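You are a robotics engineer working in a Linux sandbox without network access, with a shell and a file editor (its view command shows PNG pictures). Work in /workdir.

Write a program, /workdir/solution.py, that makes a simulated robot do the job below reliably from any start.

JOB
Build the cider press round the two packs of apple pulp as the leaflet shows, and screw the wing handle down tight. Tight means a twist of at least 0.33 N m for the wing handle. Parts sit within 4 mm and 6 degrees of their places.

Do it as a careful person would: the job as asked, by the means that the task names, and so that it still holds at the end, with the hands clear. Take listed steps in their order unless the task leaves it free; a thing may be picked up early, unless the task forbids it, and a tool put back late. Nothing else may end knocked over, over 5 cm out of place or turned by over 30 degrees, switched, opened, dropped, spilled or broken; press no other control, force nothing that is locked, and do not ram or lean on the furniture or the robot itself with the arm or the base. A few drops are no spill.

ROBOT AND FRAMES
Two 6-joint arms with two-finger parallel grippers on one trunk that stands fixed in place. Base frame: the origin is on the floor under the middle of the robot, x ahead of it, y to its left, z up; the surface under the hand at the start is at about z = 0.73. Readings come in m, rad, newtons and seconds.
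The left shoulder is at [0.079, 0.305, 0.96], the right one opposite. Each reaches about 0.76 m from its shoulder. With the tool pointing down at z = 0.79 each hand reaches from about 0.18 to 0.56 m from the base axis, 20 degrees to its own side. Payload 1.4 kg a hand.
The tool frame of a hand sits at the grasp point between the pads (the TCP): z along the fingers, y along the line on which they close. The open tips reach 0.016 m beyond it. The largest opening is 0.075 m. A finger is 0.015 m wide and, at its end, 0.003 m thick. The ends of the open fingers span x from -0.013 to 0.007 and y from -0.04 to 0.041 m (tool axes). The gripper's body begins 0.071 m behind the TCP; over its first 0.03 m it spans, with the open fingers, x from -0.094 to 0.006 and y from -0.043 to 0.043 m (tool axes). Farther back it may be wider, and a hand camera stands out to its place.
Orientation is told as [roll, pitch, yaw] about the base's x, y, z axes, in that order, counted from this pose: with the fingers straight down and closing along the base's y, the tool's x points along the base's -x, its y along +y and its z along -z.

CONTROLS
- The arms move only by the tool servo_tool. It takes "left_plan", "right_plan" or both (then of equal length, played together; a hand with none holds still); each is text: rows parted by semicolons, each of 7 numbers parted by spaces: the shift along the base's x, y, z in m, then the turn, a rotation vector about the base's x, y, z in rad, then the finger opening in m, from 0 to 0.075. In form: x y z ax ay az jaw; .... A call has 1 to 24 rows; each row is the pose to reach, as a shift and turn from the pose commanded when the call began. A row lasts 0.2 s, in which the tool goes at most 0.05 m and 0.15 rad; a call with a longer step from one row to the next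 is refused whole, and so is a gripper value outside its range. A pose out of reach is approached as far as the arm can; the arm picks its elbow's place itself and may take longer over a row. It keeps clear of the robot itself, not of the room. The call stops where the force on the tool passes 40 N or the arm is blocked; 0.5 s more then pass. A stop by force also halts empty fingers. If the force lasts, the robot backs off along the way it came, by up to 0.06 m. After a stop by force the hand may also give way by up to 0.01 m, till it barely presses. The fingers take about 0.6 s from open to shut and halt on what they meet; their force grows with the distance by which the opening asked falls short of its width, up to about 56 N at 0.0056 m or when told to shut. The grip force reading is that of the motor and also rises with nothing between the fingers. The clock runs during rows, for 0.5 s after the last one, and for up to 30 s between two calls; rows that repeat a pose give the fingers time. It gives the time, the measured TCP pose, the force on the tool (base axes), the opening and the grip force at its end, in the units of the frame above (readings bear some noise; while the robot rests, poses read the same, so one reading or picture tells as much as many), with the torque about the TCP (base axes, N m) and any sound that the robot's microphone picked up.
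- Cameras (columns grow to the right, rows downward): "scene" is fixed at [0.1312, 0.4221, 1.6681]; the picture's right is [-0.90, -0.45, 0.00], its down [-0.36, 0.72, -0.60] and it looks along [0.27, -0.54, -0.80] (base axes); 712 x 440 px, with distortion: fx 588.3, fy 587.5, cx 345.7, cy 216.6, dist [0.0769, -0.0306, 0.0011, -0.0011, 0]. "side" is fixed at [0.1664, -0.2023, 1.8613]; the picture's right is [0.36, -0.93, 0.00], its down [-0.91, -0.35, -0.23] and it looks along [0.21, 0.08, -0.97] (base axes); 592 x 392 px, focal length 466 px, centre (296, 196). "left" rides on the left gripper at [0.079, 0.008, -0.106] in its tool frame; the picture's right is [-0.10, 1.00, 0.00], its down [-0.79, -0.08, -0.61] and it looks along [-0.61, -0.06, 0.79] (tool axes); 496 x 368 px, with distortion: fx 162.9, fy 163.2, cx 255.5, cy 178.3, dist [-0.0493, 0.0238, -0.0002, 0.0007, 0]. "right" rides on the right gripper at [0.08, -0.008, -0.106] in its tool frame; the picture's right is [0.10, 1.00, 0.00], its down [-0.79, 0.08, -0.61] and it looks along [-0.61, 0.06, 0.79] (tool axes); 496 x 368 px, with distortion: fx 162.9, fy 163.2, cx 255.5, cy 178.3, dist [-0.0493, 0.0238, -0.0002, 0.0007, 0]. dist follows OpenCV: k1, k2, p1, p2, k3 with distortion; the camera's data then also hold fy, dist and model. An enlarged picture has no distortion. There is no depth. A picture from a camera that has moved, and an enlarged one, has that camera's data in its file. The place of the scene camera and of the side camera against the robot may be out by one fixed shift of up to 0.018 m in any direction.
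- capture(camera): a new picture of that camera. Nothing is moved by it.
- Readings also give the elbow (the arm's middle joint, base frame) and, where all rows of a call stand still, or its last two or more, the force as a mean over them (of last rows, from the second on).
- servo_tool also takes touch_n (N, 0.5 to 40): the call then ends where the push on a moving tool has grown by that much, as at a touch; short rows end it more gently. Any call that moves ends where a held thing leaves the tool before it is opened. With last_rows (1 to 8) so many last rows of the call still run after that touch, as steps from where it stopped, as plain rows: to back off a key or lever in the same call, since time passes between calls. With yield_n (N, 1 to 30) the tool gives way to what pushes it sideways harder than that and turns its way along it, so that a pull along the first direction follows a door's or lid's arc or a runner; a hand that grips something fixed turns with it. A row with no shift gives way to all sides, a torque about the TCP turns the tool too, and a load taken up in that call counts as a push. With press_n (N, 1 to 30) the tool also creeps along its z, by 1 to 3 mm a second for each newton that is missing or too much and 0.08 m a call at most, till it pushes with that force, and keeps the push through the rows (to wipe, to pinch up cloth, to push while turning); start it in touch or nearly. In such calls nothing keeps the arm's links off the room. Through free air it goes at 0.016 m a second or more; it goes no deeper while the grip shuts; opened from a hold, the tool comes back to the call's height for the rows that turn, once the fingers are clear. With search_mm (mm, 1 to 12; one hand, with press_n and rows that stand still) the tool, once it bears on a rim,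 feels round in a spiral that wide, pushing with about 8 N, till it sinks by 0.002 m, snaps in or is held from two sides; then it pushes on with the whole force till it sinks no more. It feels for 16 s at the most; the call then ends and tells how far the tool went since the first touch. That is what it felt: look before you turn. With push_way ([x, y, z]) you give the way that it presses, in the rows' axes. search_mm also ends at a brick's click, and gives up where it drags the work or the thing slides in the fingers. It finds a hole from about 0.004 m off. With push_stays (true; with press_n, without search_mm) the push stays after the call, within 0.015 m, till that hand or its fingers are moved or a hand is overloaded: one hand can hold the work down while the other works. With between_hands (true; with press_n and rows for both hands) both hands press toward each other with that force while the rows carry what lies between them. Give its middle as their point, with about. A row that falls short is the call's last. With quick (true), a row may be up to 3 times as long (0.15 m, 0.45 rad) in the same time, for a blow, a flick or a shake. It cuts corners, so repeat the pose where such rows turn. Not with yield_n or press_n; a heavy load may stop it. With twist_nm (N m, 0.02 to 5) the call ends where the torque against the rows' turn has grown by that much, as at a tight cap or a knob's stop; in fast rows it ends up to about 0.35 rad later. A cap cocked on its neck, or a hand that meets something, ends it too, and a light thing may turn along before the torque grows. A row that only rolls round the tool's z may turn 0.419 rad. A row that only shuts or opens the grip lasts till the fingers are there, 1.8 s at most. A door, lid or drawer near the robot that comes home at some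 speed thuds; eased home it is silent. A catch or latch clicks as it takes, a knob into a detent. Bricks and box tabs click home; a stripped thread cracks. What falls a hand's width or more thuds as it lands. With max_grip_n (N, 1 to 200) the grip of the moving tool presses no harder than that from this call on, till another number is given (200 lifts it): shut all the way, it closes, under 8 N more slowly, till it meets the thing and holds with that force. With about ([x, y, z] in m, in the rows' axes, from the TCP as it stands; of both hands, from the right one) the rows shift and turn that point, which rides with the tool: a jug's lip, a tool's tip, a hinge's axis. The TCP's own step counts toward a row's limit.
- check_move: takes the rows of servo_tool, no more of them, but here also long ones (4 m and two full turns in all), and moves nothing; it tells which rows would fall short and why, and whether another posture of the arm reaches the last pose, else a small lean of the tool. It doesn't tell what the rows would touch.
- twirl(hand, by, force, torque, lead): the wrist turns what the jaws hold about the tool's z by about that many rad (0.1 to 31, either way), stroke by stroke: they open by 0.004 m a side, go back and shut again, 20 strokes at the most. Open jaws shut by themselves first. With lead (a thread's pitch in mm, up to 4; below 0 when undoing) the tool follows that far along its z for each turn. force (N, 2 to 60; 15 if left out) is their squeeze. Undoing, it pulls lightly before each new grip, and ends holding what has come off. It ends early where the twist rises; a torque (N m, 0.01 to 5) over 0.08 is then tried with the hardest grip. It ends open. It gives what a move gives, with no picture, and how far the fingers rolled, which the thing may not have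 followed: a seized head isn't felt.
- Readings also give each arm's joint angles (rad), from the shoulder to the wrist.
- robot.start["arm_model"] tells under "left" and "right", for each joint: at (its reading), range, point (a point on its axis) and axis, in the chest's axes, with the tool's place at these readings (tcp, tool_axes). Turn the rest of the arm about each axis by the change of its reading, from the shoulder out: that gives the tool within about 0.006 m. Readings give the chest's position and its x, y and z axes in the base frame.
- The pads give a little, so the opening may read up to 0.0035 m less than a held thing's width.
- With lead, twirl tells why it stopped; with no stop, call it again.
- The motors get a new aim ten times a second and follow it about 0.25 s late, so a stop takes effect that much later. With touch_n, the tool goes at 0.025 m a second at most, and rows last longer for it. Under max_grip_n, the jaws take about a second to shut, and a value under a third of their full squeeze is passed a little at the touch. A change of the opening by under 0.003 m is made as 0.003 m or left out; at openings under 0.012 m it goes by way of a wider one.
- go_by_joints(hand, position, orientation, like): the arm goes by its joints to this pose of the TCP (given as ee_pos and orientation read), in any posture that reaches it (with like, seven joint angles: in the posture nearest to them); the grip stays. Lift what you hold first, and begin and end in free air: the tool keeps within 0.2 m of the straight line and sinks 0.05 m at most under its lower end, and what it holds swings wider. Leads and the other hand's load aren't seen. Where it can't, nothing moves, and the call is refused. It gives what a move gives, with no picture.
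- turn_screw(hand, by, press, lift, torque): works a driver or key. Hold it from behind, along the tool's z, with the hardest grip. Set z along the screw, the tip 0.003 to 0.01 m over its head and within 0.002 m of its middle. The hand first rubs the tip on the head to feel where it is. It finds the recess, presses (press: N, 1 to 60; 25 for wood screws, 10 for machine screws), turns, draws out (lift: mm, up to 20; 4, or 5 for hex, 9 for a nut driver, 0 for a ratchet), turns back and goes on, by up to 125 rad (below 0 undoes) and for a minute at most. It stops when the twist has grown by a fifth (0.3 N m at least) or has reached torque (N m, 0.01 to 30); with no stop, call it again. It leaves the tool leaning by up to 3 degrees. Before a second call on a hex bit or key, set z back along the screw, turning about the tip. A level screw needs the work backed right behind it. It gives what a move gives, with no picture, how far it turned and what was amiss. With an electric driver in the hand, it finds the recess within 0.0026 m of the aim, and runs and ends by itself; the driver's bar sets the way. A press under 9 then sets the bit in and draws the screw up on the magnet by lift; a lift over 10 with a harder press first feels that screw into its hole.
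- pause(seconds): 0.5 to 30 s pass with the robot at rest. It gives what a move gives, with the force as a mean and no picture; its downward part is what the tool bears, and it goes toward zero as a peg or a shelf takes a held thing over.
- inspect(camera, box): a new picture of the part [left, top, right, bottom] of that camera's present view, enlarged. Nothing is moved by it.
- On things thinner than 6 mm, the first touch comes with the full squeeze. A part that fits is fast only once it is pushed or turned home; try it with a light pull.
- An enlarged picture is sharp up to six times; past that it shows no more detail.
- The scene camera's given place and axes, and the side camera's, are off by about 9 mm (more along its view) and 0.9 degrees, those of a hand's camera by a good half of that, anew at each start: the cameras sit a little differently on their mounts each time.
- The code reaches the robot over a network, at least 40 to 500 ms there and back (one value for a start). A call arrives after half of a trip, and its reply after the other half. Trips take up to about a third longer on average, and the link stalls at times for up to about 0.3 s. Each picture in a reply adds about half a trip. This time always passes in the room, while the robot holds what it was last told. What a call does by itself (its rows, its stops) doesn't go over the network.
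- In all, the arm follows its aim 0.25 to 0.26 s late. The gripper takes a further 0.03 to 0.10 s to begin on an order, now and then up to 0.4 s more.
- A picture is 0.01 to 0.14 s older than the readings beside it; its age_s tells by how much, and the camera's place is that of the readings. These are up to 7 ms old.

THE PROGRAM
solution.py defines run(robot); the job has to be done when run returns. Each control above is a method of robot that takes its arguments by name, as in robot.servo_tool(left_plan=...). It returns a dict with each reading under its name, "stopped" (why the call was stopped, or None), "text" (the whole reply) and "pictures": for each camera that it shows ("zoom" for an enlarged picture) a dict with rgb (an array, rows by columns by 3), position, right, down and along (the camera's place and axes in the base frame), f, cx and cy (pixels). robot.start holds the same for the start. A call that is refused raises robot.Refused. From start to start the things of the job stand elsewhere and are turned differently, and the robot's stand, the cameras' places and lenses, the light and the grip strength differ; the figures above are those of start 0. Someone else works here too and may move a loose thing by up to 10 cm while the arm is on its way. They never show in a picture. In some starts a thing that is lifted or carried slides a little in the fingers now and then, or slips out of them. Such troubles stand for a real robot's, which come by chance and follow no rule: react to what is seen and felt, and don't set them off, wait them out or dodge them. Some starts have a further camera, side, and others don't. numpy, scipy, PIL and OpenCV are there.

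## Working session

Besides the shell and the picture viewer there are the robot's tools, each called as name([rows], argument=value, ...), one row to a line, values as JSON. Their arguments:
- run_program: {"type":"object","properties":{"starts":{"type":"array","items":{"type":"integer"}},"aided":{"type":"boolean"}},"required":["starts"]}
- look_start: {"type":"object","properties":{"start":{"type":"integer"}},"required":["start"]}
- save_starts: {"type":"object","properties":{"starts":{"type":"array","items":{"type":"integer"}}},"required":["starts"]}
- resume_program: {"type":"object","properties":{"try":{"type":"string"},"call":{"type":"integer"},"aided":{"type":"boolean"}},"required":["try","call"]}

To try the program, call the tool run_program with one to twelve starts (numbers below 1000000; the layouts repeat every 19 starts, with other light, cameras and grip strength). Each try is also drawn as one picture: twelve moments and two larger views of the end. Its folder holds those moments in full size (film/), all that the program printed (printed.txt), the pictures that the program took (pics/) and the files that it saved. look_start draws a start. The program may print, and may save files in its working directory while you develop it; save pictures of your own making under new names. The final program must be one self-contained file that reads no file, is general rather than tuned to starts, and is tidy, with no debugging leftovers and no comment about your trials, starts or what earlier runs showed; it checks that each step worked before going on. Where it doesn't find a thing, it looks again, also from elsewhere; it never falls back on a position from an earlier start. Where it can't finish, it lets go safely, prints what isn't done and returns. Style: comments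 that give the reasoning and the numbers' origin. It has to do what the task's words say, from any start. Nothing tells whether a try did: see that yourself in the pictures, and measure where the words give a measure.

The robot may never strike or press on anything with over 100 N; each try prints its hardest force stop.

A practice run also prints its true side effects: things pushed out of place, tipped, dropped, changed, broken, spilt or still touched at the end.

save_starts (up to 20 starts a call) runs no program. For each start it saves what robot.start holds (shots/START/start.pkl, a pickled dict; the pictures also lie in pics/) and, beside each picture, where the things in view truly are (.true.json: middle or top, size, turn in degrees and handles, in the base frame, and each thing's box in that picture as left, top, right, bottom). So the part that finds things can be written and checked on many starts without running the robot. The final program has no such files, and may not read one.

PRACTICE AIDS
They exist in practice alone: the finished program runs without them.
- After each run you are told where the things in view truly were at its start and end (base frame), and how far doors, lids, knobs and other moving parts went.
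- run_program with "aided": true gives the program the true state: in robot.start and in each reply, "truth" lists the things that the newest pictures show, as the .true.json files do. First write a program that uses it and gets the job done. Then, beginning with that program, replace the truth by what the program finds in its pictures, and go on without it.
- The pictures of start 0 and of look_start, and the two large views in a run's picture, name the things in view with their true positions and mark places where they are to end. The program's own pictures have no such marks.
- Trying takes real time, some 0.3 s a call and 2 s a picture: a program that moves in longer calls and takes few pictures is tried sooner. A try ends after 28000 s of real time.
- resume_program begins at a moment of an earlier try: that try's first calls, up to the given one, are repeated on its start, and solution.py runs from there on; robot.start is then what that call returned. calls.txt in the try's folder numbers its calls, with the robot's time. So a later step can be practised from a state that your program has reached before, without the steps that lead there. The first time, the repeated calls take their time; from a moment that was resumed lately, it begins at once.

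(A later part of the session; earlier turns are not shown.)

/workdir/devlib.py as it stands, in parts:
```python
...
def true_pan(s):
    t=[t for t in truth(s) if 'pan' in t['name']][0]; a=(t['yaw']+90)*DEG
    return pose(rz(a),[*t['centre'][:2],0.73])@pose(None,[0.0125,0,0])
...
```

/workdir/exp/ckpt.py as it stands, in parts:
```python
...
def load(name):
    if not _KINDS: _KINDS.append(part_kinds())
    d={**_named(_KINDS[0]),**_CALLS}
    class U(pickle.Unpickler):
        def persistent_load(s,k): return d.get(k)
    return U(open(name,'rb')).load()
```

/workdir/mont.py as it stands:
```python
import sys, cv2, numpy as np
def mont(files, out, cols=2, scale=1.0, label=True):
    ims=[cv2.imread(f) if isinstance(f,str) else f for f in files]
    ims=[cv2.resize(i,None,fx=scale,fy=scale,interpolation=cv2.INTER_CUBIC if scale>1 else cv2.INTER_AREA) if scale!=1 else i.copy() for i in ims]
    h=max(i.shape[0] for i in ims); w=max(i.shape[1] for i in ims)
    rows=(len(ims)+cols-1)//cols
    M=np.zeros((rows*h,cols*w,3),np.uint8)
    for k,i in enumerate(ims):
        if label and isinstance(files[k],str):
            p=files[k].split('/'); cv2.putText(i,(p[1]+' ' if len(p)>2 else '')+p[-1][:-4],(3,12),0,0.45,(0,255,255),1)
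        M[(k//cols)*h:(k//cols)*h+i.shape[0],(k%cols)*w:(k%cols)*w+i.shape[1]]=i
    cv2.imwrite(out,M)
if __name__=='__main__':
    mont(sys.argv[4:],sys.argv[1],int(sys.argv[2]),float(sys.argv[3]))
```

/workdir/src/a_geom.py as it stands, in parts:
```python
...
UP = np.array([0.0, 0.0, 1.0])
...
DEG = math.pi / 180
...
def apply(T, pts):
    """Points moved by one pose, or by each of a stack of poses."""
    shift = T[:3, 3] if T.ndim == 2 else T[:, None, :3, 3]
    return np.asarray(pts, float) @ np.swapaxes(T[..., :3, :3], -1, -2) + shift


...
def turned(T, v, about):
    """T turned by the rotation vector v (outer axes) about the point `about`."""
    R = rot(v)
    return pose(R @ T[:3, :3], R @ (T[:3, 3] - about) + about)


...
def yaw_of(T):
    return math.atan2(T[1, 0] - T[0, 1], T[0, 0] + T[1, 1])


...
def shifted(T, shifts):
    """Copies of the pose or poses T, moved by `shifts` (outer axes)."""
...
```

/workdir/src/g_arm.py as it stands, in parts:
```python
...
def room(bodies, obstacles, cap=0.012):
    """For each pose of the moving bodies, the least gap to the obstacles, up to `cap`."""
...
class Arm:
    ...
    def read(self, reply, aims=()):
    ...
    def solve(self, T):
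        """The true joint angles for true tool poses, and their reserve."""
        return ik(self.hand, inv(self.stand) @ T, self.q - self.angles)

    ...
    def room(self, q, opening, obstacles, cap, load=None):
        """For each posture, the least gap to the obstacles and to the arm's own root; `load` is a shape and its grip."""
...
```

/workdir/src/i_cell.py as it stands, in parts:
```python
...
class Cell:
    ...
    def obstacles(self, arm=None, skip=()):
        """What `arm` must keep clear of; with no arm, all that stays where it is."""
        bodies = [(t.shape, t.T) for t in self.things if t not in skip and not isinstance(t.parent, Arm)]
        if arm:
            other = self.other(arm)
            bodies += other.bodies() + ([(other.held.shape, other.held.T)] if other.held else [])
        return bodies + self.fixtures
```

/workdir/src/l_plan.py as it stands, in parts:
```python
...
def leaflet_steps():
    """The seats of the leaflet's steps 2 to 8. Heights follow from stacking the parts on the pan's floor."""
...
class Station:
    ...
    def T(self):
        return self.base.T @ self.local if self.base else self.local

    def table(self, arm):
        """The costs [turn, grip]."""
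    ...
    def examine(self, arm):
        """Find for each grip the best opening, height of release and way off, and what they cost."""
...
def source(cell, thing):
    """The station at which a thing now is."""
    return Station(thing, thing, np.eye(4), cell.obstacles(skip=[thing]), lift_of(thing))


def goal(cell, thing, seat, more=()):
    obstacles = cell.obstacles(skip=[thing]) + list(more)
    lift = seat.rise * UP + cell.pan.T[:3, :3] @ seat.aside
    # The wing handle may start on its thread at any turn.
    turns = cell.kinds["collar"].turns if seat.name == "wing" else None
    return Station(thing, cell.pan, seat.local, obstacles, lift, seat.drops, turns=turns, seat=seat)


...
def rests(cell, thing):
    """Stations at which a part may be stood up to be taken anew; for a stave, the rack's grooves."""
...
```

```bash
cd /workdir; cat src/l_plan.py; cat /tmp/p2.py; cat exp/dev.py exp/ckpt.py exp/e6.py mk.sh
```

```text
# ------------------------------------------------------------------ planning
class Seat:
    """Where a part belongs, as a pose in the pan's frame.

    `entry` is the height over that pose at which the part meets what guides it,
    and `drops` are the heights from which it may be let go.
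    """

    def __init__(self, name, z, entry, drops, yaw=0.0, out=0.0):
        self.name, self.entry, self.drops = name, entry, drops
        self.local = pose(rz(yaw), rz(yaw) @ [out, 0, z])
        # It arrives over its place, and a little farther out if it has to stand beside something.
        self.aside = 0.012 * self.local[:3, 0] * (name in ("pack", "stave", "plate"))
        self.rise = 0.014 + (SPINDLE_TOP - z if name == "hoop" else entry)


def leaflet_steps():
    """The seats of the leaflet's steps 2 to 8. Heights follow from stacking the parts on the pan's floor."""
    walls, hoop, plates = SLOT_TOP - PAN_FLOOR, PAN_FLOOR + STAVE[2] - HOOP_LIP, PAN_FLOOR + PACK_H
    block = plates + PLATE_H
    collar = block + BLOCK_H
    return [[Seat("pack", PAN_FLOOR, walls, [0.001, 0.005], a) for a in (0, math.pi)],
            [Seat("stave", PAN_FLOOR, walls, [0.001, 0.005, 0.009], (k + 0.5) * math.pi / 4, SLOT_R) for k in range(8)],
            [Seat("hoop", hoop, HOOP_LIP, [0.001, 0.005])],
            [Seat("plate", plates, hoop + 0.018 - plates, [0.001, 0.006, 0.012], a) for a in (0, math.pi)],
            [Seat("block", block, SPINDLE_TOP - block, [0.001, 0.008, 0.016])],
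            [Seat("collar", collar, SPINDLE_TOP - collar, [0.001, 0.008, 0.016])],
            [Seat("wing", SPINDLE_TOP - 0.004, 0.004, [0.0])]]


def tightness(gaps):
    """The cost of passing that close to something; the hands are known to about a millimetre."""
    return np.where(gaps > 0.001, 2 * (1 - gaps / 0.008) ** 2, np.inf)


class Station:
    """A place where a part is taken or left, and what each arm's grips cost there.

    The part has the pose `local` in `base` (None: the base frame), or any of its
    `turns` from there. It comes and goes by way of the shift `lift`, and may be
    let go from the heights `drops`. At first only the arm's reach is reckoned
    with; `examine` then tells what the obstacles leave.
    """

    def __init__(self, thing, base, local, obstacles, lift, drops=(0.0,), tolls=0.0, turns=None, seat=None):
        self.thing, self.kind, self.base, self.local, self.seat = thing, thing.kind, base, local, seat
        self.obstacles, self.lift, self.drops = obstacles, lift, drops
        self.turns = self.kind.turns if turns is None else turns
        self.tolls = np.broadcast_to(tolls, len(self.turns))
        self.tables, self.ways = {}, {}

    @property
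    def T(self):
        return self.base.T @ self.local if self.base else self.local

    def table(self, arm):
        """The costs [turn, grip]."""
        if arm not in self.tables:
            tools = (self.T @ self.turns)[:, None] @ self.kind.tools
            reserve = np.minimum(arm.solve(tools)[1], arm.solve(shifted(tools, self.lift))[1])
            reserve[tools[..., 2, 2] > 0.3] = 0
            costs = 2 * np.maximum(1 - reserve / 0.35, 0) ** 2 + self.tolls[:, None]
            self.tables[arm] = np.where(reserve > 0.05, costs, np.inf)
        return self.tables[arm]

    def costs(self, arm):
        # The obstacles are likely to add something.
        return self.table(arm).min(0) + 0.4 * (arm not in self.ways)

    def examine(self, arm):
        """Find for each grip the best opening, height of release and way off, and what they cost."""
        table = self.table(arm)
        turn, grip = np.nonzero(np.isfinite(table))
        tools, widths = self.T @ self.turns[turn] @ self.kind.tools[grip], self.kind.widths[grip]

        def cost_of(rows, shifts, openings, part_stays=True):
            costs, parts = np.zeros(len(rows)), self.T @ self.turns[turn[rows]]
            for shift in shifts:
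                q, reserve = arm.solve(shifted(tools[rows], shift))
                costs[reserve < 0.03] = np.inf
                if (left := np.isfinite(costs)).any():
                    gaps = arm.room(q[left], openings[left], self.obstacles, 0.008)
                    for shape, poses in hand_bodies(arm.tool_at(q[left]), openings[left]) * part_stays:
                        gaps = np.minimum(gaps, clearance(shape, poses, self.kind.shape, parts[left], 0.008))
                    costs[left] = np.maximum(costs[left], tightness(gaps))
            return costs

        best, drop, opening = np.full(len(grip), np.inf), np.zeros(len(grip)), widths.copy()
        rows = np.arange(len(grip))
        rows = rows[np.isfinite(cost_of(rows, [self.drops[-1] * UP], widths + 0.007))]
        for height, (spare, extra) in itertools.product(self.drops, ((0.022, 0), (0.013, 0.1), (0.007, 0.2))):
            todo = rows[best[rows] > extra + 60 * height]
            wide = np.minimum(widths[todo] + spare, 0.075)
            costs = cost_of(todo, [height * UP], wide) + extra + 60 * height
            better = costs < best[todo]
            best[todo[better]], drop[todo[better]], opening[todo[better]] = costs[better], height, wide[better]
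        best[rows] += 0.5 * cost_of(rows, [self.lift[2] * UP / 2, self.lift], widths[rows], False)
        # Open fingers come and go along themselves, or from above.
        passage, off = np.full(len(grip), np.inf), np.zeros((len(grip), 3))
        for extra, way in ((0, -0.05 * tools[:, :3, 2]), (0.15, np.tile(0.045 * UP, (len(grip), 1)))):
            todo = np.nonzero(np.isfinite(best) & (passage > extra))[0]
            low = drop[todo, None] * UP
            costs = 0.5 * cost_of(todo, [low + s * way[todo] for s in (0.25, 0.55, 1)], opening[todo]) + extra
            better = todo[costs < passage[todo]]
            passage[todo], off[better] = np.minimum(costs, passage[todo]), way[better]
        table[turn, grip] += best + passage
        self.ways[arm] = {key: way for key, *way in zip(zip(turn, grip), drop, opening, off)}


class Call:
    """An arm's call at a station with one of the part's grips."""

    def __init__(self, station, arm, grip):
        turn = station.table(arm)[:, grip].argmin()
        self.station, self.arm, self.turn = station, arm, station.turns[turn]
        self.grip, self.width = station.kind.tools[grip], station.kind.widths[grip]
        self.drop, self.opening, self.off = station.ways[arm][turn, grip]

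    def postures(self):
        """The arm's postures at the station, lifted from it, and clear of it."""
        tool = self.station.T @ self.turn @ self.grip
        return self.arm.solve(shifted(tool, [np.zeros(3), self.station.lift, self.off, self.off + 0.05 * UP]))[0]


def lift_of(thing):
    return UP * (0.04 if thing.name == "stave" else 0.025)


def source(cell, thing):
    """The station at which a thing now is."""
    return Station(thing, thing, np.eye(4), cell.obstacles(skip=[thing]), lift_of(thing))


def goal(cell, thing, seat, more=()):
    obstacles = cell.obstacles(skip=[thing]) + list(more)
    lift = seat.rise * UP + cell.pan.T[:3, :3] @ seat.aside
    # The wing handle may start on its thread at any turn.
    turns = cell.kinds["collar"].turns if seat.name == "wing" else None
    return Station(thing, cell.pan, seat.local, obstacles, lift, seat.drops, turns=turns, seat=seat)


def level_places(cell, kind):
    """Poses, each with its base, in which a part stands wholly on a board, or on the table between the boards."""
    shape, places = kind.shape, []
    corners = np.vstack([apply(board.T, board.shape.corners)[:, :2] for board in cell.boards()])
    spots = level_grid((cell.front(), corners[:, 1].min()), corners.max(0), 0.015).reshape(-1, 2)
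    for yaw in np.arange(0, 360 / len(kind.turns), 30):
        T = shifted(pose(rz(yaw * DEG)) @ pose(None, -shape.middle * [1, 1, 0]), np.c_[spots, np.full(len(spots), TABLE_Z)])
        feet = apply(T, shape.points[shape.points[:, 2] < 0.004])
        beyond = [(np.abs(apply(inv(board.T), feet))[..., :2] - board.shape.high[:2]).max(2) for board in cell.boards()]
        places.append((cell.pan, T[(np.min(beyond, (0, 2)) > 0.01) & (feet[..., 0].min(1) > cell.front() + 0.025)]))
        for board, out in zip(cell.boards(), beyond):
            on = shifted(T[out.max(1) < -0.003], (board.T[2, 3] + BOARD - TABLE_Z) * UP)
            places.append((board, on[clearance(shape, shifted(on, 0.012 * UP), board.shape, board.T, 0.01) >= 0.01]))
    return places


def rests(cell, thing):
    """Stations at which a part may be stood up to be taken anew; for a stave, the rack's grooves."""
    if thing.name == "stave":
        rack = next(t for t in cell.boards() if t.name == "rack")
        places = [(rack, shifted(rack.T, [rack.T[:3, :3] @ [x, y, BOARD] for y in (-0.055, -0.02, 0.02, 0.055)])) for x in GROOVES]
    else:
        places = level_places(cell, thing.kind)
    stations, obstacles = [], cell.obstacles(skip=[thing])
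    loose = [(t.shape, t.T) for t in cell.things if t is not thing and t not in cell.boards()]
    for base, poses in places:
        gaps = room([(thing.shape, poses)], loose, 0.03) if len(poses) else np.zeros(0)
        # The roomiest ones, some way apart.
        while len(gaps) and gaps.max() > 0.01:
            T = poses[gaps.argmax()]
            stations.append(Station(thing, base, inv(base.T) @ T, obstacles, lift_of(thing), [0.001], 1.2))
            gaps[np.linalg.norm(poses[:, :3, 3] - T[:3, 3], axis=1) < (0.02 if thing.name == "stave" else 0.06)] = 0
    return stations


def cheapest(arms, starts, between, ends, stops):
    """The cheapest way from one of `starts` to one of `ends`, by up to `stops` of the stations `between`.

    Returns its cost and its legs (station, station, arm, grip).
    """
    grips = starts[0].kind.costs
    reached, best = [(0.0, [], station) for station in starts], (np.inf, [])
    for _ in range(stops + 1):
        onward = {}
        for arm in arms:
            leaving = np.array([cost + station.costs(arm) for cost, _, station in reached])
            first, held = leaving.argmin(0), leaving.min(0) + grips
            for station in between + ends:
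                costs = held + station.costs(arm)
                grip = costs.argmin()
                if costs[grip] < onward.get(station, (np.inf,))[0]:
                    _, legs, before = reached[first[grip]]
                    onward[station] = costs[grip], legs + [(before, station, arm, grip)]
        best = min([best] + [onward[end] for end in ends if end in onward], key=lambda way: way[0])
        if not (reached := [(*onward[station], station) for station in between if station in onward]):
            break
    return best


def plan(cell, things, seat):
    """The next leg, as two calls, of the best way to bring one of the things to a seat; None if there is none."""
    arms, best = list(cell.arms.values()), (np.inf, [])
    starts, ends = [source(cell, thing) for thing in things], [goal(cell, things[0], seat)]
    for stops in (0, 2):
        between = rests(cell, things[0]) if stops else []
        for _ in range(60):
            cost, legs = cheapest(arms, starts, between, ends, stops)
            unsure = [(station, arm) for *stations, arm, _ in legs for station in stations if arm not in station.ways]
            if not unsure:
                best = cost, legs
                break
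            station, arm = min(unsure, key=lambda one: one[0] in between)
            station.examine(arm)
        # Setting down costs more than this.
        if best[0] < 3.5:
            break
    return best


def stave_order(cell, seats):
    """The last stave must go where there is room between all the others, and so on backward."""
    stave = next(t for t in cell.things if t.name == "stave" and not t.fitted)
    order, left = [], list(seats)
    while left:
        costs = []
        for seat in left:
            station = goal(cell, stave, seat, [(stave.shape, cell.pan.T @ other.local) for other in left if other is not seat])
            for arm in cell.arms.values():
                station.examine(arm)
            costs.append(min((station.costs(arm) + stave.kind.costs).min() for arm in cell.arms.values()))
        easy = [left[k] for k in np.argsort(costs) if costs[k] <= min(costs) + 0.5]
        order, left = easy[::-1] + order, [seat for seat in left if seat not in easy]
    return order
exec(open('/workdir/devlib.py').read())
import time
def desc(c):
    T=c.station.T@c.turn@c.grip; return '%s e%d o%d d%d c%.1f'%(np.round(T[:2,3],2),math.asin(min(1,-T[2,2]))/DEG,(c.opening-c.width)*1000,c.drop*1000,c.cost)
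for s in map(int,sys.argv[1:]):
    c,sc=load('/workdir/scenes/%d.pkl'%s); T0=time.time()
    print('=====',s,np.round(c.pan.T[:2,3],2))
    for step in leaflet_steps():
        t0=time.time()
        if step[0].name=='stave': step=stave_order(c,step); print('order %.0fs'%(time.time()-t0))
        for seat in step:
            t0=time.time(); things=[t for t in c.things if t.name==seat.name and not t.fitted]
            cost,legs=plan(c,things,seat); out=[]
            for a,b,arm,g in legs:
                ca,cb=Call(a,arm,g),Call(b,arm,g); ca.cost=a.costs(arm)[g]; cb.cost=b.costs(arm)[g]
                out.append('%s w%d z%d: %s > %s'%(arm.hand[0],ca.width*1000,1000*apply(ca.grip,[0,0,.006])[2],desc(ca),desc(cb)))
            print(seat.name,int(yaw_of(seat.local)/DEG),'%.1f %.0fs'%(cost,time.time()-t0),' || '.join(out),flush=True)
            t=legs[0][0].thing if legs else things[0]; t.local=c.pan.T@seat.local; t.fitted=True
    print('total %.0fs'%(time.time()-T0))
import pickle, os, time, sys, traceback, io
np.set_printoptions(precision=4,suppress=True,linewidth=200)
_LOG=open('log.txt','w')
def log(*a):
    print('%3d'%REC.n,*a,file=_LOG,flush=True)
def mm(v): return np.round(np.asarray(v)*1000,1)
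def dg(v): return np.round(np.asarray(v)/DEG,2)
class Rec:
    def __init__(s,robot):
        s.r=robot; s.start=robot.start; s.Refused=robot.Refused; s.n=0; s.f=open('rec.pkl','wb'); s.dump('start',{},robot.start); s.last=robot.start; s.truth=robot.start.get('truth')
    def dump(s,name,k,r):
        r=dict(r); r['pictures']={c:{**p,'rgb':cv2.imencode('.png',p['rgb'])[1]} for c,p in r.get('pictures',{}).items()}
        pickle.dump((name,k,r),s.f); s.f.flush()
    def __getattr__(s,name):
        def f(**k):
            r=getattr(s.r,name)(**k); s.n+=1; s.dump(name,k,r); s.truth=r.get('truth',s.truth)
            extra=[l for l in r['text'].split('\n') if l and not l.startswith(('left_','right_','time_s','chest','picture','left joints allow','right joints allow'))]
            if name not in('capture','inspect','check_move'):
                s.last=r
                if r['stopped'] or extra: log('   >>',name,r['stopped'],extra)
            return r
        return f
# ---- checkpoints: the whole object graph, with code objects and shapes by name
exec(open('/workdir/exp/ckpt.py').read())
# ---- overlays
_OV={}
def _flush():
    os.makedirs('ov',exist_ok=True)
    for n,im in list(_OV.items()):
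        cv2.imwrite('ov/%04d.jpg'%n,im,[1,85])
    _OV.clear()
_shoot=Cell.shoot
def shoot(self,camera,pts=None):
    _flush(); s=_shoot(self,camera,pts)
    if s: s.n=REC.n; _canvas(s)
    return s
def _canvas(s):
    if s.n not in _OV:
        im=cv2.imread('ov/%04d.jpg'%s.n) if os.path.exists('ov/%04d.jpg'%s.n) else None
        if im is None:
            im=cv2.resize(s.view.rgb[:,:,::-1],None,fx=744/s.view.width,fy=744/s.view.width,interpolation=cv2.INTER_CUBIC); cv2.putText(im,'%d %s'%(s.n,s.name),(3,18),0,0.6,(0,255,255),2)
        _OV[s.n]=im
    return _OV[s.n]
Cell.shoot=shoot
_fit=Fit.__init__
def _fit_init(self,view,outline,X0,*a):
    _fit(self,view,outline,X0,*a); self.X0=X0; self.px=outline.place(self.pose)[0]
Fit.__init__=_fit_init
_track=Cell.track
def track(self,shot,thing,*a,**k):
    fit=_track(self,shot,thing,*a,**k)
    if fit:
        t=twist_of(inv(fit.X0)@fit.pose); log('  see',shot.n,shot.name,thing.name,'q%.2f n%.0f s%.0f'%(fit.quality,fit.stretches,fit.surprise),mm(t[:3]),dg(t[3:]),'' if fit.good else 'BAD')
        im=_canvas(shot)
        for p in (fit.px+.5)*744/shot.view.width-.5: cv2.circle(im,(int(p[0]*16),int(p[1]*16)),10,(0,255,0) if fit.good else (255,0,255),-1,cv2.LINE_AA,4)
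    return fit
Cell.track=track
NAMES={'oak stave':'stave','pack of apple pulp':'pack','half round plate':'plate','basket hoop':'hoop','bridge block':'block','thrust collar':'collar'}
def true_things(s):
    import json,glob
    d={}
    for f in glob.glob(f'/workdir/shots/{s%19}/pics/*.true.json'):
        for t in json.load(open(f))['things']: d[(t['name'],tuple(t['centre']))]=t
    return list(d.values())
def run(robot):
    global REC
    REC=Rec(robot); s=int(os.getcwd().split('start')[-1].split('_')[0])
    try: main(REC,s)
    except Exception:
        log(traceback.format_exc()); print(traceback.format_exc()[-600:])
    _flush()
import pickle,copyreg,zlib
def _mine(c): return isinstance(c,type) and globals().get(c.__name__) is c and c.__module__==Arm.__module__
def _blank(c): return c.__new__(c)
def _view(d):
    v=View.__new__(View); v.__dict__.update(d); v.rgb=cv2.imdecode(v.rgb,1); v.colour=colour_of(v.rgb); return v
def _named(kinds):
    d={'cls:'+k:v for k,v in globals().items() if _mine(v)}
    d.update({'PALM':PALM,'SH':SHOULDER,'STALK':STALK,'F1':FINGERS[1],'F-1':FINGERS[-1],**{'L%d'%j:s for j,s in LIMBS}})
    for k,v in kinds.items(): d['kind:'+k]=v; d['shape:'+k]=v.shape
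    d['kinds']=kinds; d['robot']=globals().get('REC'); return d
class _Call:
    def __init__(s,f): s.f=f
    def __call__(s,*a): return s.f(*a)
_CALLS={'blank':_Call(_blank),'view':_Call(_view)}
def save(name,obj,cell):
    ids={id(v):k for k,v in {**_named(cell.kinds),**_CALLS}.items() if v is not None}
    class P(pickle.Pickler):
        def persistent_id(s,o): return ids.get(id(o))
        def reducer_override(s,o):
            if type(o) is View: return _CALLS['view'],({**o.__dict__,'fields':{},'colour':None,'rgb':cv2.imencode('.png',o.rgb)[1]},)
            if _mine(type(o)): return _CALLS['blank'],(type(o),),o.__dict__
            return NotImplemented
    with open(name,'wb') as f: P(f).dump(obj)
_KINDS=[]
def load(name):
    if not _KINDS: _KINDS.append(part_kinds())
    d={**_named(_KINDS[0]),**_CALLS}
    class U(pickle.Unpickler):
        def persistent_load(s,k): return d.get(k)
    return U(open(name,'rb')).load()
def report(c,s):
    t=[t for t in true_things(s) if 'pan' in t['name']][0]; tr=true_things(s)
    d=gap(pose(rz((t['yaw']+90)*DEG),[*t['centre'][:2],0.73])@pose(None,[0.0125,0,0]),c.pan.T); out=[]
    for t in c.things:
        p=apply(t.T,t.shape.middle); cand=[u for u in tr if NAMES.get(u['name'])==t.name]
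        if cand:
            u=min(cand,key=lambda u:norm(np.array(u['centre'])+d[0]-p)); e=1000*norm((np.array(u['centre'])+d[0]-p)[:2]); ey=wrap(yaw_of(t.T)/DEG-u['yaw']-90,180)
            if e>4.5 or abs(tilt_of(t.T)/DEG-u['tilt'])>5 or (abs(ey)>4 and t.name!='collar' and u['tilt']<45): out.append('%s d%.0f y%d t%d/%d'%(t.name,e,ey,tilt_of(t.T)/DEG,u['tilt']))
        elif t.name=='wing': out.append('wing %s t%d'%(np.round(p,2),tilt_of(t.T)/DEG))
    print('pan off',mm(d[0]),REC.n,'calls',' | '.join(out))
def main(robot,s):
    c=Cell(robot); sc=Scout(c)
    _id=Scout.identify
    def identify(self,shots,wanted,*a):
        if wanted==PARTS and not os.path.exists('shots.pkl'): save('shots.pkl',(c,shots),c)
        if wanted==PARTS and 'replay' in os.getcwd(): sys.exit()
        r=_id(self,shots,wanted,*a); log('identify',len(shots),wanted,[(t.name,round(float(t.score),2)) for t in r[0]],np.round(r[1][:3],3).tolist()); return r
    Scout.identify=identify; _ex=Scout.examine
    def examine(self,*a):
        t=Cell.track; Cell.track=_track
        try: return _ex(self,*a)
        finally: Cell.track=t
    Scout.examine=examine

    sc.set_out(); report(c,s)
    save('scene.pkl',(c,sc),c)
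#!/bin/bash
# mk.sh exp/eX.py : development build ; mk.sh final : the real thing
cd /workdir
if [ "$1" = final ]; then cat src/*.py > solution.py; else cat src/*.py exp/dev.py "$@" > solution.py; fi
python3 -m py_compile solution.py
```

```bash
cd /workdir; cat /tmp/old_work.py; cat exp/e5.py; cat devlib.py; cat fake.py; ls runs scenes
```

```text
# ------------------------------------------------------------------ handling
class Worker:
    """Takes, carries and seats parts."""

    def __init__(self, cell):
        self.cell = cell

    def travel(self, arm, T):
        """Take the tool to the pose T, round whatever is in the way."""
        q, reserve = arm.solve(T)
        path = route(self.cell, arm, q) if reserve > 0 else None
        if path is None:
            raise Trouble(f"no free way for the {arm.hand} arm")
        arm.follow(path)

    def grasp(self, arm, thing, grip, width, opening, off):
        cell = self.cell
        arm.fingers(opening)
        self.travel(arm, shifted(thing.T @ grip, off))
        thing.loosen(spread6([1, 1, 0.2], [0.2, 0.2, 1]))
        cell.measure(thing, arm, grip[:3, 3], 0.0012, 2)
        arm.settle(shifted(thing.T @ grip, off), 0.002)
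        arm.settle(thing.T @ grip)
        arm.fingers(0)
        log('grasp', thing.name, 'gap', mm(arm.opening), 'width', mm(width), REC.last[arm.hand+'_grasp_force'])
        if not width - 0.006 < arm.opening < width + 0.003:
            raise Trouble(f"the fingers missed the {thing.name}")
        self.hold(arm, thing, grip)

    def hold(self, arm, thing, grip):
        """Closing, the pads have centred the thing and turned it flat against them."""
        thing.attach(arm)
        arm.held = thing
        thing.loosen(spread6([1, 4, 1], [4, 2, 4]), arm.T)
        A = adjoint(inv(grip))
        firm = 1 / spread6([4, 0.5, 4], [0.7, 6, 0.7]) ** 2
        self.cell.belief.fuse(thing, arm, inv(grip), A.T @ np.diag(firm) @ A)

    def let_go(self, arm, parent, opening, off):
        thing = arm.held
        arm.fingers(opening)
        thing.attach(parent)
        arm.held = None
        arm.line(shifted(arm.T, off))


def survey(c,w):
    P=c.pan.T[:3,3]+[0,0,0.06]
    for h,arm in c.arms.items():
        arm.fingers(0.075); q=np.array([SIDE[h]*0.6,-0.3,0.2,-0.3,0,0]); arm.follow([arm.q+s*(q-arm.q) for s in np.linspace(0,1,20)[1:]])
        log('fingers',c.find_fingers(arm))
    for name in c.cameras:
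        if name not in SIDE: c.look(c.cameras[name],[c.pan])
    for h,arm in c.arms.items():
        cam=c.cameras[h]; home=arm.T; s=SIDE[h]; base=np.array([0.06,0.3*s,0]); u=unit((P-base)*[1,1,0]); v=np.cross(UP,u)
        for back,side,up,roll in ((0.2,0,0.33,0),(0.16,0.14,0.27,0.7),(0.16,-0.14,0.27,-0.7),(0.28,0,0.22,0)):
            for more in np.arange(0,0.3,0.03):
                T=viewpoint(cam,P-(back+more)*u+side*v+up*UP,P,roll); q,r=arm.solve(T)
                if r>0.2: break
            if r<0.1: continue
            w.travel(arm,T); c.look(cam,[c.pan])
        w.travel(arm,home)
        log(h,'offs',dg(arm.errors[:6]),'sag',arm.errors[6:12],'mount',mm(cam.local[:3,3]))
def fetch(c,w,arm,th,seat):
    k=th.kind; pl=placings(c,arm,th,seat,k.tools,k.widths); pk=pickups(c,arm,th,np.nonzero(np.isfinite(pl.cost))[0])
    tot=pl.cost+pk.cost+k.costs; i=tot.argmin(); log('plan',th.name,tot[i],mm(k.widths[i]),mm(k.tools[i][:3,3]),k.tools[i][:3,2])
    grip,op,off=pk.ways[i]; w.grasp(arm,th,grip,k.widths[i],op,off); arm.line(shifted(arm.T,0.04*UP)); arm.width=k.widths[i]
    th.loosen(spread6(0.5,1),arm.T); c.measure(th,arm,np.zeros(3),0.001,2)
    return pl.ways[i]
def state(c,arm,th,local,tag):
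    d,r=gap(c.pan.T@local,th.T); R=(c.pan.T@local)[:3,:3]; log(tag,'off',mm(d@R),dg(r@R),'F',arm.force,'aim-read',mm(gap(arm.reading,arm.aim)[0]),'gap',mm(arm.opening))
def seat_it(c,w,arm,th,seat,way,release=True):
    local,drop,op,off=way; at=lambda h,d=np.zeros(3): shifted(c.pan.T@local,h*UP+d)@inv(th.local)
    w.travel(arm,at(seat.entry+0.01))
    for _ in range(2):
        th.loosen(spread6(0.3,0.3),arm.T); c.measure(th,c.pan,np.zeros(3),0.0004,3); state(c,arm,th,local,'measured')
        arm.settle(at(seat.entry+0.005),0.0006,th.local[:3,3]); state(c,arm,th,local,'settled')
    ex=(c.pan.T@local)[:3,0]
    arm.line(at(seat.entry-0.004),0.003); state(c,arm,th,local,'down')
    height=lambda: th.T[2,3]-(c.pan.T@local)[2,3]
    for a in (0.0015,0.003):
        if height()<seat.entry-0.002: break
        A=arm.aim; arm.run([shifted(A,ex*a*s) for s in (0.5,1,0.5,0,-.5,-1,-.5,0)]); state(c,arm,th,local,'wiggle')
    if not release: return
    arm.line(shifted(arm.T,(drop-height())*UP),0.005); state(c,arm,th,local,'home')
    c.measure(th,c.pan,np.zeros(3),0.0002,1); state(c,arm,th,local,'home seen')
    w.let_go(arm,c.pan,op,off); th.reset(c.pan,local,spread6(2,1.5)); th.fitted=True
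    c.measure(th,c.pan,np.zeros(3),0.0005,3); state(c,arm,th,local,'released')
def main(robot,s):
    c=Cell(robot); seed_truth(c,s); w=Worker(c); survey(c,w); S=seats(); L,R=c.arms['left'],c.arms['right']
    near=lambda k: min([t for t in c.things if t.name==k and not t.fitted],key=lambda t:t.T[0,3]+0.1*t.T[1,3])
    for seat in (S[0],S[1],S[2],S[5]):
        th=near(seat.kind); way=fetch(c,w,L,th,seat); seat_it(c,w,L,th,seat,way)
import pickle,glob,json,sys,os
for _f in sorted(glob.glob('/workdir/src/*.py')): exec(compile(open(_f).read(),_f,'exec'))
exec(open('/workdir/exp/ckpt.py').read())
from mont import mont
np.set_printoptions(precision=4,suppress=True,linewidth=170)
def loadpics(run):
    log,pics=pickle.load(open(glob.glob(f'/workdir/runs/{run}*/log.pkl')[0],'rb'))
    for p in pics: p['rgb']=cv2.imdecode(p['png'],1)
    return log,pics
def samples(v,shape,T,occ=(),idx=None):
    """T: part in camera frame"""
    eye=inv(T)[:3,3]; P,Dn,ids,sharp=shape.outline(eye)
    Pc=apply(T,P); px=v.project(Pc); t=v.project(Pc+1e-4*Dn@T[:3,:3].T)-px; L=np.linalg.norm(t,axis=1)
    n=(t/(L[:,None]+1e-12))[:,::-1]*[-1,1]
    if idx is None:
        Ps=apply(T,sharp); dist=np.linalg.norm(Ps,axis=1)
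        ok=v.inside(px)&(Pc[:,2]>0.02)&(L>0.25e-4*v.focal[0]/Pc[:,2])
        for sh,To in [(shape,T)]+list(occ):
            Ti=inv(To); ok&=sh.depth(Ti[:3,3],(Ps/dist[:,None])@Ti[:3,:3].T,0.0006)>dist-0.0012
        idx=np.nonzero(ok)[0]
    return Pc[idx],px[idx],n[idx],idx
def jac(v,Pc,c):
    px=v.project(Pc); J=[]
    for k in range(6):
        e=np.eye(3)[k%3]*1e-6
        J.append((v.project(Pc+(e if k<3 else np.cross(e,Pc-c)))-px)/1e-6)
    return np.stack(J,-1)
def bump(T,d,c): return shifted(turned(T,d[3:],c),d[:3])
def match1(v,px,n,sig):
    off,s=v.edges_near(px,n,int(2.5*sig+2)); w=s*np.exp(-0.5*(off/sig)**2); k=w.argmax(1); r=np.arange(len(px))
    return off[r,k],w[r,k]
def refine(v,shape,T,sigs=(6,4,3,2,1.5,1.2,1.2),occ=(),prior=(0.02,0.2)):
    for sig in sigs:
        Pc,px,n,_=samples(v,shape,T,occ)
        if len(px)<10: return T,0
        c=Pc.mean(0); J=np.einsum('nij,ni->nj',jac(v,Pc,c),n); r,w=match1(v,px,n,sig)
        T=bump(T,np.linalg.solve(J.T@(J*w[:,None])/sig**2+np.diag(np.repeat(prior,3)**-2.),J.T@(w*r)/sig**2),c)
    return T,w.mean()
def draw(v,items,scale=1.0,label='',occ=(),gamma=1.0):
    im=cv2.resize((255*(v.rgb[:,:,::-1]/255.)**gamma).astype(np.uint8),None,fx=scale,fy=scale,interpolation=cv2.INTER_CUBIC)
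    for k,(sh,T) in enumerate(items):
        Pc,px,n,_=samples(v,sh,T,[x for j,x in enumerate(items) if j!=k]+list(occ))
        for p in (px+.5)*scale-.5: cv2.circle(im,(int(round(p[0]*16)),int(round(p[1]*16))),8,(0,255,0),-1,cv2.LINE_AA,4)
    cv2.putText(im,label,(3,15),0,0.6,(0,255,255),2); return im
def rectify(v,T,o,a,b,ext,res=0.0002,grid=0.01,gamma=0.7):
    """T part in camera; plane o+s*a+t*b; ext=(s0,s1,t0,t1); t upward in picture"""
    s=np.arange(ext[0],ext[1],res); t=np.arange(ext[3],ext[2],-res); S,Tt=np.meshgrid(s,t)
    P=np.array(o)+S[...,None]*np.array(a)+Tt[...,None]*np.array(b)
    im=cv2.remap(v.rgb[:,:,::-1].copy(),v.project(apply(T,P)).astype(np.float32),None,cv2.INTER_CUBIC)
    im=(255*(im/255.)**gamma).astype(np.uint8); ov=im.copy()
    for g in np.arange(np.ceil(ext[0]/grid),ext[1]/grid):
        x=int(round((g*grid-ext[0])/res)); cv2.line(ov,(x,0),(x,9999),(255,255,0),1); cv2.putText(im,'%d'%round(g*grid*1000),(x+1,10),0,0.35,(255,255,255))
    for g in np.arange(np.ceil(ext[2]/grid),ext[3]/grid):
        y=int(round((ext[3]-g*grid)/res)); cv2.line(ov,(0,y),(9999,y),(255,255,0),1); cv2.putText(im,'%d'%round(g*grid*1000),(1,y-1),0,0.35,(255,255,255))
    return cv2.addWeighted(im,0.7,ov,0.3,0)
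def truth(s):
    d={}
    for f in glob.glob(f'/workdir/shots/{s}/pics/*.true.json'):
        for t in json.load(open(f))['things']: d[(t['name'],tuple(t['centre']))]=t
    return list(d.values())
def true_pan(s):
    t=[t for t in truth(s) if 'pan' in t['name']][0]; a=(t['yaw']+90)*DEG
    return pose(rz(a),[*t['centre'][:2],0.73])@pose(None,[0.0125,0,0])
def recs(run):
    f=open(glob.glob(f'/workdir/runs/{run}*/rec.pkl')[0],'rb'); out=[]
    while True:
        try: out.append(pickle.load(f))
        except EOFError: return out
def recview(R,n):
    p=dict(next(iter(R[n][2]['pictures'].values()))); p['rgb']=cv2.imdecode(p['rgb'],1); return View(p)
def fitparams(make,P,free,obs,sigs=(3,2,1.5,1.2,1.2),prior=0.003):
    """make(P)->Shape ; obs=[[view,X,occluders]]; poses are refined too. Samples are matched by nearest point when counts differ."""
    from scipy.spatial import cKDTree
    P=dict(P); P0=dict(P)
    for sig in sigs:
        sh=make(P); shs=[make({**P,k:P[k]+2e-5}) for k in free]; m=len(free)
        A=np.eye(m)/prior**2; b=-np.array([P[k]-P0[k] for k in free])/prior**2; keep=[]
        for o in obs:
            v,X,occ=o; Pc,px,n,idx=samples(v,sh,X,occ)
            if len(px)<10: continue
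            c=Pc.mean(0); J=np.einsum('nij,ni->nj',jac(v,Pc,c),n); r,w=match1(v,px,n,sig); w=w/sig**2/5
            eye=inv(X)[:3,3]; K=[]
            for s2 in shs:
                Q=apply(X,s2.outline(eye)[0]); d,j=cKDTree(Q).query(Pc); K.append(np.where(d<2e-4,((v.project(Q[j])-px)*n).sum(1)/2e-5,0))
            K=np.array(K).T; H=J.T@(J*w[:,None])+np.diag(np.repeat([.01,.1],3)**-2.); B=J.T@(K*w[:,None]); g=J.T@(w*r); Hi=np.linalg.inv(H)
            A+=K.T@(K*w[:,None])-B.T@Hi@B; b+=K.T@(w*r)-B.T@Hi@g; keep.append((o,Hi,B,g,c,(w*sig**2*5).mean()))
        d=np.linalg.solve(A,b)
        for k,x in zip(free,d): P[k]+=x
        for o,Hi,B,g,c,_ in keep: o[1]=bump(o[1],Hi@(g-B@d),c)
    sd=np.sqrt(np.diag(np.linalg.inv(A)))
    print(' '.join('%s=%.1f(%.1f)'%(k,P[k]*1000,s*1000) for k,s in zip(free,sd)),'q %.3f'%np.mean([k[-1] for k in keep])); return P
# kinematic stand-in for the robot: smoke tests without the simulator
import sys,os,pickle,numpy as np,time
src=open('/workdir/solution.py').read(); s=int(sys.argv[1])
os.makedirs(f'/tmp/fake_start{s}',exist_ok=True); os.chdir(f'/tmp/fake_start{s}'); G={'__name__':'solution'}; exec(compile(src,'solution.py','exec'),G); globals().update({k:v for k,v in G.items() if not k.startswith('__')})
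class Fake:
    Refused=ValueError
    def __init__(f):
        f.start=pickle.load(open(f'/workdir/shots/{s}/start.pkl','rb')); f.st=dict(f.start)
        f.T={h:pose(Rotation.from_euler('xyz',f.st[h+'_orientation']).as_matrix()@TOOL_DOWN,f.st[h+'_ee_pos']) for h in SIDE}
    def servo_tool(f,**k):
        for h in SIDE:
            if h+'_plan' not in k: continue
            rows=np.array([r.split() for r in k[h+'_plan'].split(';')],float); prev=np.zeros(7); assert len(rows)<=24
            for r in rows:
                assert norm(r[:3]-prev[:3])<=0.05 and norm(rotvec(rot(r[3:6])@rot(prev[3:6]).T))<=0.15,(r,prev); prev=r
            T=f.T[h]=pose(rot(r[3:6])@f.T[h][:3,:3],f.T[h][:3,3]+r[:3]); q,res=ik(h,T); S=SIDE[h]; p=np.pi/2
            assert res>-0.2,res
            f.st[h+'_joint angles']=[-S*q[0],q[1],0,q[2]+p,q[3]+p,S*q[4]+p,S*q[5]]; f.st[h+'_ee_pos']=T[:3,3]; f.st[h+'_orientation']=Rotation.from_matrix(T[:3,:3]@TOOL_DOWN).as_euler('xyz')
            f.st[h+'_finger_gap']=r[6] if r[6]>0 else sys._getframe(4).f_locals.get('width',0.01)
        return {**f.st,'pictures':{},'stopped':None,'text':''}
    def inspect(f,camera,box=None):
        p=dict(f.start['pictures'][camera]); p['rgb']=p['rgb']*0
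        if box: z=p['rgb'].shape[1]/(box[2]-box[0]); p.update(f=p['f']*z,fy=p['f']*z,cx=(p['cx']-box[0])*z,cy=(p['cy']-box[1])*z,dist=[0]*5)
        return {'pictures':{'zoom':p},'stopped':None,'text':''}
    capture=inspect
t=time.time(); run(Fake()); print('%.0f s'%(time.time()-t))
runs:
002_start0
004_start2
005_start2
006_start18
007_start2
008_start2
009_start0
009_start11
009_start4
010_start4
011_start4
012_start0
012_start10
012_start13
012_start17
012_start4
012_start7
013_start13
013_start7
014_start22
014_start7
015_start22
015_start7
016_start0
016_start1
016_start2
016_start7
018_start3
019_start0
019_start1
019_start2
019_start4
019_start5
019_start6
019_start7
019_start8
019_start9
020_start10
020_start11
020_start12
020_start13
020_start14
020_start15
020_start16
020_start17
020_start18

scenes:
0.pkl
1.pkl
10.pkl
12.pkl
13.pkl
14.pkl
15.pkl
16.pkl
17.pkl
18.pkl
2.pkl
3.pkl
4.pkl
5.pkl
6.pkl
7.pkl
8.pkl
9.pkl
```

look_start(start=6)

```text
time_s: 0.0
left_ee_pos: [0.1683, 0.5429, 0.9725]
left_orientation: [0.014, 0.007, 0.002]
left_wrist_force: [-0.8, -0.5, 0.1]
left_wrist_torque: [0.0, 0.02, 0.0]
left_finger_gap: 0.0751
left_grasp_force: 0.1
left_joint angles: [-1.004, 0.049, 0.0, 1.806, 1.279, 1.583, -1.002]
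left_elbow: [0.078, 0.328, 1.224]
right_ee_pos: [0.2717, 0.0264, 0.9716]
right_orientation: [-0.002, -0.002, 0.003]
right_wrist_force: [0.3, 0.3, -0.1]
right_wrist_torque: [-0.01, -0.01, 0.0]
right_finger_gap: 0.0751
right_grasp_force: 0.0
right_joint angles: [0.908, 0.579, 0.0, 1.108, 1.456, 1.574, 0.904]
right_elbow: [0.1611, -0.1701, 1.181]
chest position: [-0.0001, -0.0, 0.96]
chest axes: [[1.0, -0.0004, 0.0], [0.0004, 1.0, 0.0], [0.0, 0.0, 1.0]]
pictures: runs/021_start6/pics/000_scene.png, runs/021_start6/pics/000_right.png, runs/021_start6/pics/000_left.png, runs/021_start6/pics/000_side.png
```

View /workdir/runs/021_start6/pics/000_scene.png

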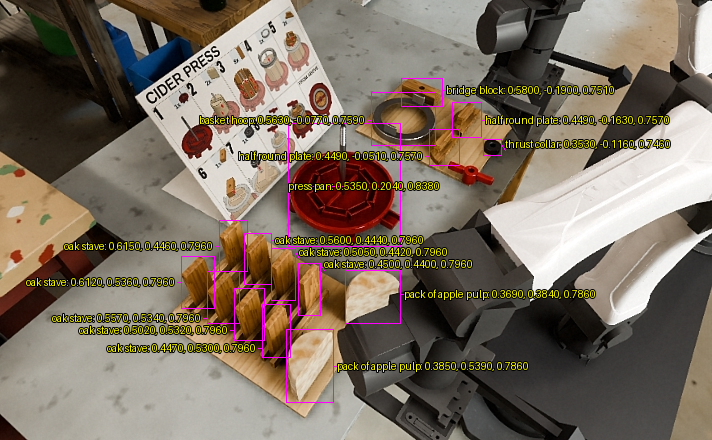

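View /workdir/runs/021_start6/pics/000_side.png

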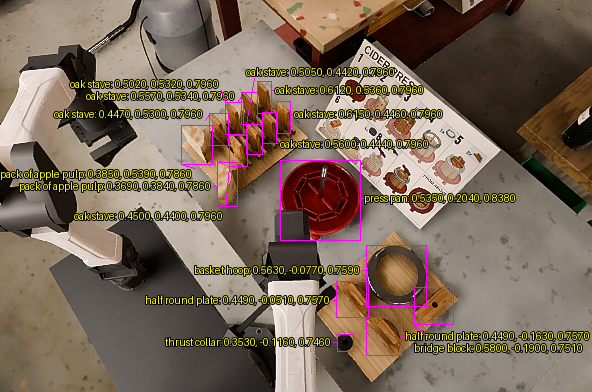

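```bash
cd /workdir; cat > /tmp/q1.py <<'EOF'
exec(open('/workdir/devlib.py').read())
for s in range(19):
    p=true_pan(s); print(s,np.round(p[:2,3],3),round(yaw_of(p)/DEG),end=' | ')
print()
for s in (6,10):
    c,sc=load('/workdir/scenes/%d.pkl'%s)
    seat=leaflet_steps()[0][0]; th=[t for t in c.things if t.name=='pack'][0]; k=th.kind
    print(s,np.round(c.pan.T[:3,3],3),yaw_of(c.pan.T)/DEG)
    for h,arm in c.arms.items():
        print(h,np.round(arm.errors[:6]/DEG,1))
        for lean,yaw in ((0,0),(2,0),(4,0),(0,5),(0,-5),(3,5),(3,-5)):
            S=c.pan.T@seat.local; S=turned(S,S[:3,:3]@[0,-lean*DEG,yaw*DEG],apply(S,[0.028,0,0.06]))
            out=[]
            for up in (0,0.02,0.031):
                tools=shifted(S,up*UP)@k.tools; q,r=arm.solve(tools); ok=(r>0.03)&(tools[:,2,2]<0.3)
                g=arm.room(q[ok],k.widths[ok]+0.007,c.obstacles(skip=[th]),0.008) if ok.any() else np.zeros(0)
                out.append('%d/%d max %.2f'%(ok.sum(),(g>0.001).sum(),r[ok][g>0.001].max() if (g>0.001).any() else -1))
            print('  ',lean,yaw,out)
EOF
OMP_NUM_THREADS=1 python3 /tmp/q1.py
```

```text
0 [ 0.531 -0.227] 6 | 1 [ 0.434 -0.005] 10 | 2 [ 0.508 -0.133] -5 | 3 [0.478 0.045] 7 | 4 [0.536 0.027] 7 | 5 [ 0.473 -0.009] -12 | 6 [0.547 0.204] -1 | 7 [0.473 0.149] 7 | 8 [ 0.515 -0.205] 8 | 9 [0.518 0.108] -3 | 10 [ 0.546 -0.251] 1 | 11 [ 0.544 -0.024] 8 | 12 [0.456 0.144] 0 | 13 [0.514 0.196] -2 | 14 [0.486 0.019] 4 | 15 [0.439 0.149] 1 | 16 [0.492 0.176] -3 | 17 [ 0.465 -0.066] 10 | 18 [0.541 0.067] 1 | 
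6 [0.55  0.198 0.73 ] -1.3588533805130238
left [-0.5  0.3 -0.4 -2.2  1.6 -1.4]
   0 0 ['0/0 max -1.00', '0/0 max -1.00', '0/0 max -1.00']
   2 0 ['89/0 max -1.00', '11/0 max -1.00', '1/0 max -1.00']
   4 0 ['244/17 max 0.20', '184/21 max 0.14', '123/17 max 0.15']
   0 5 ['195/23 max 0.21', '141/16 max 0.17', '101/11 max 0.14']
   0 -5 ['0/0 max -1.00', '0/0 max -1.00', '0/0 max -1.00']
   3 5 ['300/23 max 0.37', '274/34 max 0.33', '253/38 max 0.31']
   3 -5 ['20/0 max -1.00', '0/0 max -1.00', '0/0 max -1.00']
right [-0.   0.1  0.2 -0.6 -0.5  0.5]
   0 0 ['4/3 max 0.11', '8/8 max 0.16', '10/8 max 0.18']
   2 0 ['7/4 max 0.15', '11/7 max 0.20', '14/9 max 0.21']
   4 0 ['10/4 max 0.19', '14/8 max 0.23', '18/10 max 0.25']
   0 5 ['0/0 max -1.00', '0/0 max -1.00', '0/0 max -1.00']
   0 -5 ['32/6 max 0.33', '40/9 max 0.37', '43/9 max 0.38']
   3 5 ['0/0 max -1.00', '0/0 max -1.00', '0/0 max -1.00']
   3 -5 ['37/6 max 0.37', '46/8 max 0.40', '49/9 max 0.42']
10 [ 0.544 -0.251  0.73 ] 1.1859386615404763
left [-0.3  0.7 -0.1  2.7  0.3  1.9]
   0 0 ['0/0 max -1.00', '0/0 max -1.00', '0/0 max -1.00']
   2 0 ['0/0 max -1.00', '0/0 max -1.00', '0/0 max -1.00']
   4 0 ['0/0 max -1.00', '0/0 max -1.00', '0/0 max -1.00']
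   0 5 ['0/0 max -1.00', '2/2 max 0.07', '2/2 max 0.09']
   0 -5 ['0/0 max -1.00', '0/0 max -1.00', '0/0 max -1.00']
   3 5 ['2/2 max 0.07', '4/4 max 0.12', '7/5 max 0.15']
   3 -5 ['0/0 max -1.00', '0/0 max -1.00', '0/0 max -1.00']
right [ 0.1  0.6 -0.1  3.7 -1.   1.8]
   0 0 ['360/39 max 0.39', '315/35 max 0.32', '270/30 max 0.27']
   2 0 ['417/24 max 0.37', '388/39 max 0.37', '367/51 max 0.36']
   4 0 ['455/31 max 0.45', '440/50 max 0.42', '424/66 max 0.44']
   0 5 ['349/32 max 0.34', '289/26 max 0.27', '235/17 max 0.23']
   0 -5 ['387/36 max 0.45', '358/38 max 0.38', '334/36 max 0.35']
   3 5 ['437/16 max 0.37', '409/32 max 0.36', '387/44 max 0.38']
   3 -5 ['452/25 max 0.47', '430/40 max 0.47', '414/49 max 0.46']
```

```bash
cd /workdir; cat > /tmp/q2.py <<'EOF'
exec(open('/workdir/devlib.py').read())
s=int(sys.argv[1])
c,sc=load('/workdir/scenes/%d.pkl'%s)
steps=leaflet_steps()
for step in steps[:2]:
    for seat in step:
        t=[t for t in c.things if t.name==seat.name and not t.fitted][0]; t.local=c.pan.T@seat.local; t.fitted=True
th=[t for t in c.things if t.name=='hoop'][0]; k=th.kind
for t in c.things:
    if not t.fitted: print(t.name,np.round(t.T[:3,3],3),round(yaw_of(t.T)/DEG),end=' | ')
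print()
def desc(st,arm):
    st.examine(arm); tb=st.table(arm); out=[]
    for tu,g in zip(*np.nonzero(np.isfinite(tb))):
        G=k.tools[g]; out.append((tb[tu,g],'g%d w%d p%s z%s c%.1f'%(g,k.widths[g]*1000,np.round(G[:3,3]*1000).astype(int),np.round(G[:3,2],1),tb[tu,g])))
    return len(out),[o[1] for o in sorted(out)[:6]],set(np.nonzero(np.isfinite(tb))[1])
for h,arm in c.arms.items():
    a=desc(source(c,th),arm); b=desc(goal(c,th,steps[2][0]),arm); print(h,'src',a[:2]); print(h,'goal',b[:2], 'common',a[2]&b[2])
R=rests(c,th); print(len(R),[(np.round(r.T[:2,3],2).tolist(),round(yaw_of(r.T)/DEG)) for r in R])
EOF
OMP_NUM_THREADS=1 python3 /tmp/q2.py 18
```

```text
pan [0.534 0.072 0.73 ] 1 | leaflet [0.69  0.085 0.733] 1 | board [ 0.497 -0.197  0.729] 0 | rack [0.489 0.392 0.73 ] 5 | block [ 0.582 -0.281  0.737] 0 | plate [ 0.357 -0.193  0.738] 78 | hoop [ 0.575 -0.153  0.736] 92 | collar [ 0.447 -0.252  0.738] -42 | plate [ 0.422 -0.141  0.737] 0 | wing [ 0.338 -0.09   0.735] -69 | 
left src (0, [])
left goal (16, ['g1 w5 p[-6 66 33] z[ 1.   0.  -0.1] c0.1', 'g20 w5 p[ 6 66 33] z[-1.   0.  -0.1] c0.1', 'g21 w5 p[ 6 66 34] z[-1.   0.  -0.3] c0.1', 'g2 w5 p[-6 66 34] z[ 1.   0.  -0.3] c0.1', 'g22 w5 p[ 6 66 34] z[-0.9  0.  -0.4] c0.2', 'g3 w5 p[-6 66 34] z[ 0.9  0.  -0.4] c0.3']) common set()
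right src (16, ['g12 w5 p[ 0 66 38] z[ 0.  0. -1.] c0.5', 'g31 w5 p[ 0 66 38] z[ 0.  0. -1.] c0.5', 'g13 w5 p[ 1 66 38] z[-0.1  0.  -1. ] c0.6', 'g32 w5 p[-1 66 38] z[ 0.1  0.  -1. ] c0.7', 'g30 w5 p[ 1 66 38] z[-0.1  0.  -1. ] c0.7', 'g11 w5 p[-1 66 38] z[ 0.1  0.  -1. ] c0.8'])
right goal (11, ['g1 w5 p[-6 66 33] z[ 1.   0.  -0.1] c0.1', 'g20 w5 p[ 6 66 33] z[-1.   0.  -0.1] c0.1', 'g21 w5 p[ 6 66 34] z[-1.   0.  -0.3] c0.1', 'g2 w5 p[-6 66 34] z[ 1.   0.  -0.3] c0.1', 'g22 w5 p[ 6 66 34] z[-0.9  0.  -0.4] c0.2', 'g3 w5 p[-6 66 34] z[ 0.9  0.  -0.4] c0.3']) common set()
0 []
```

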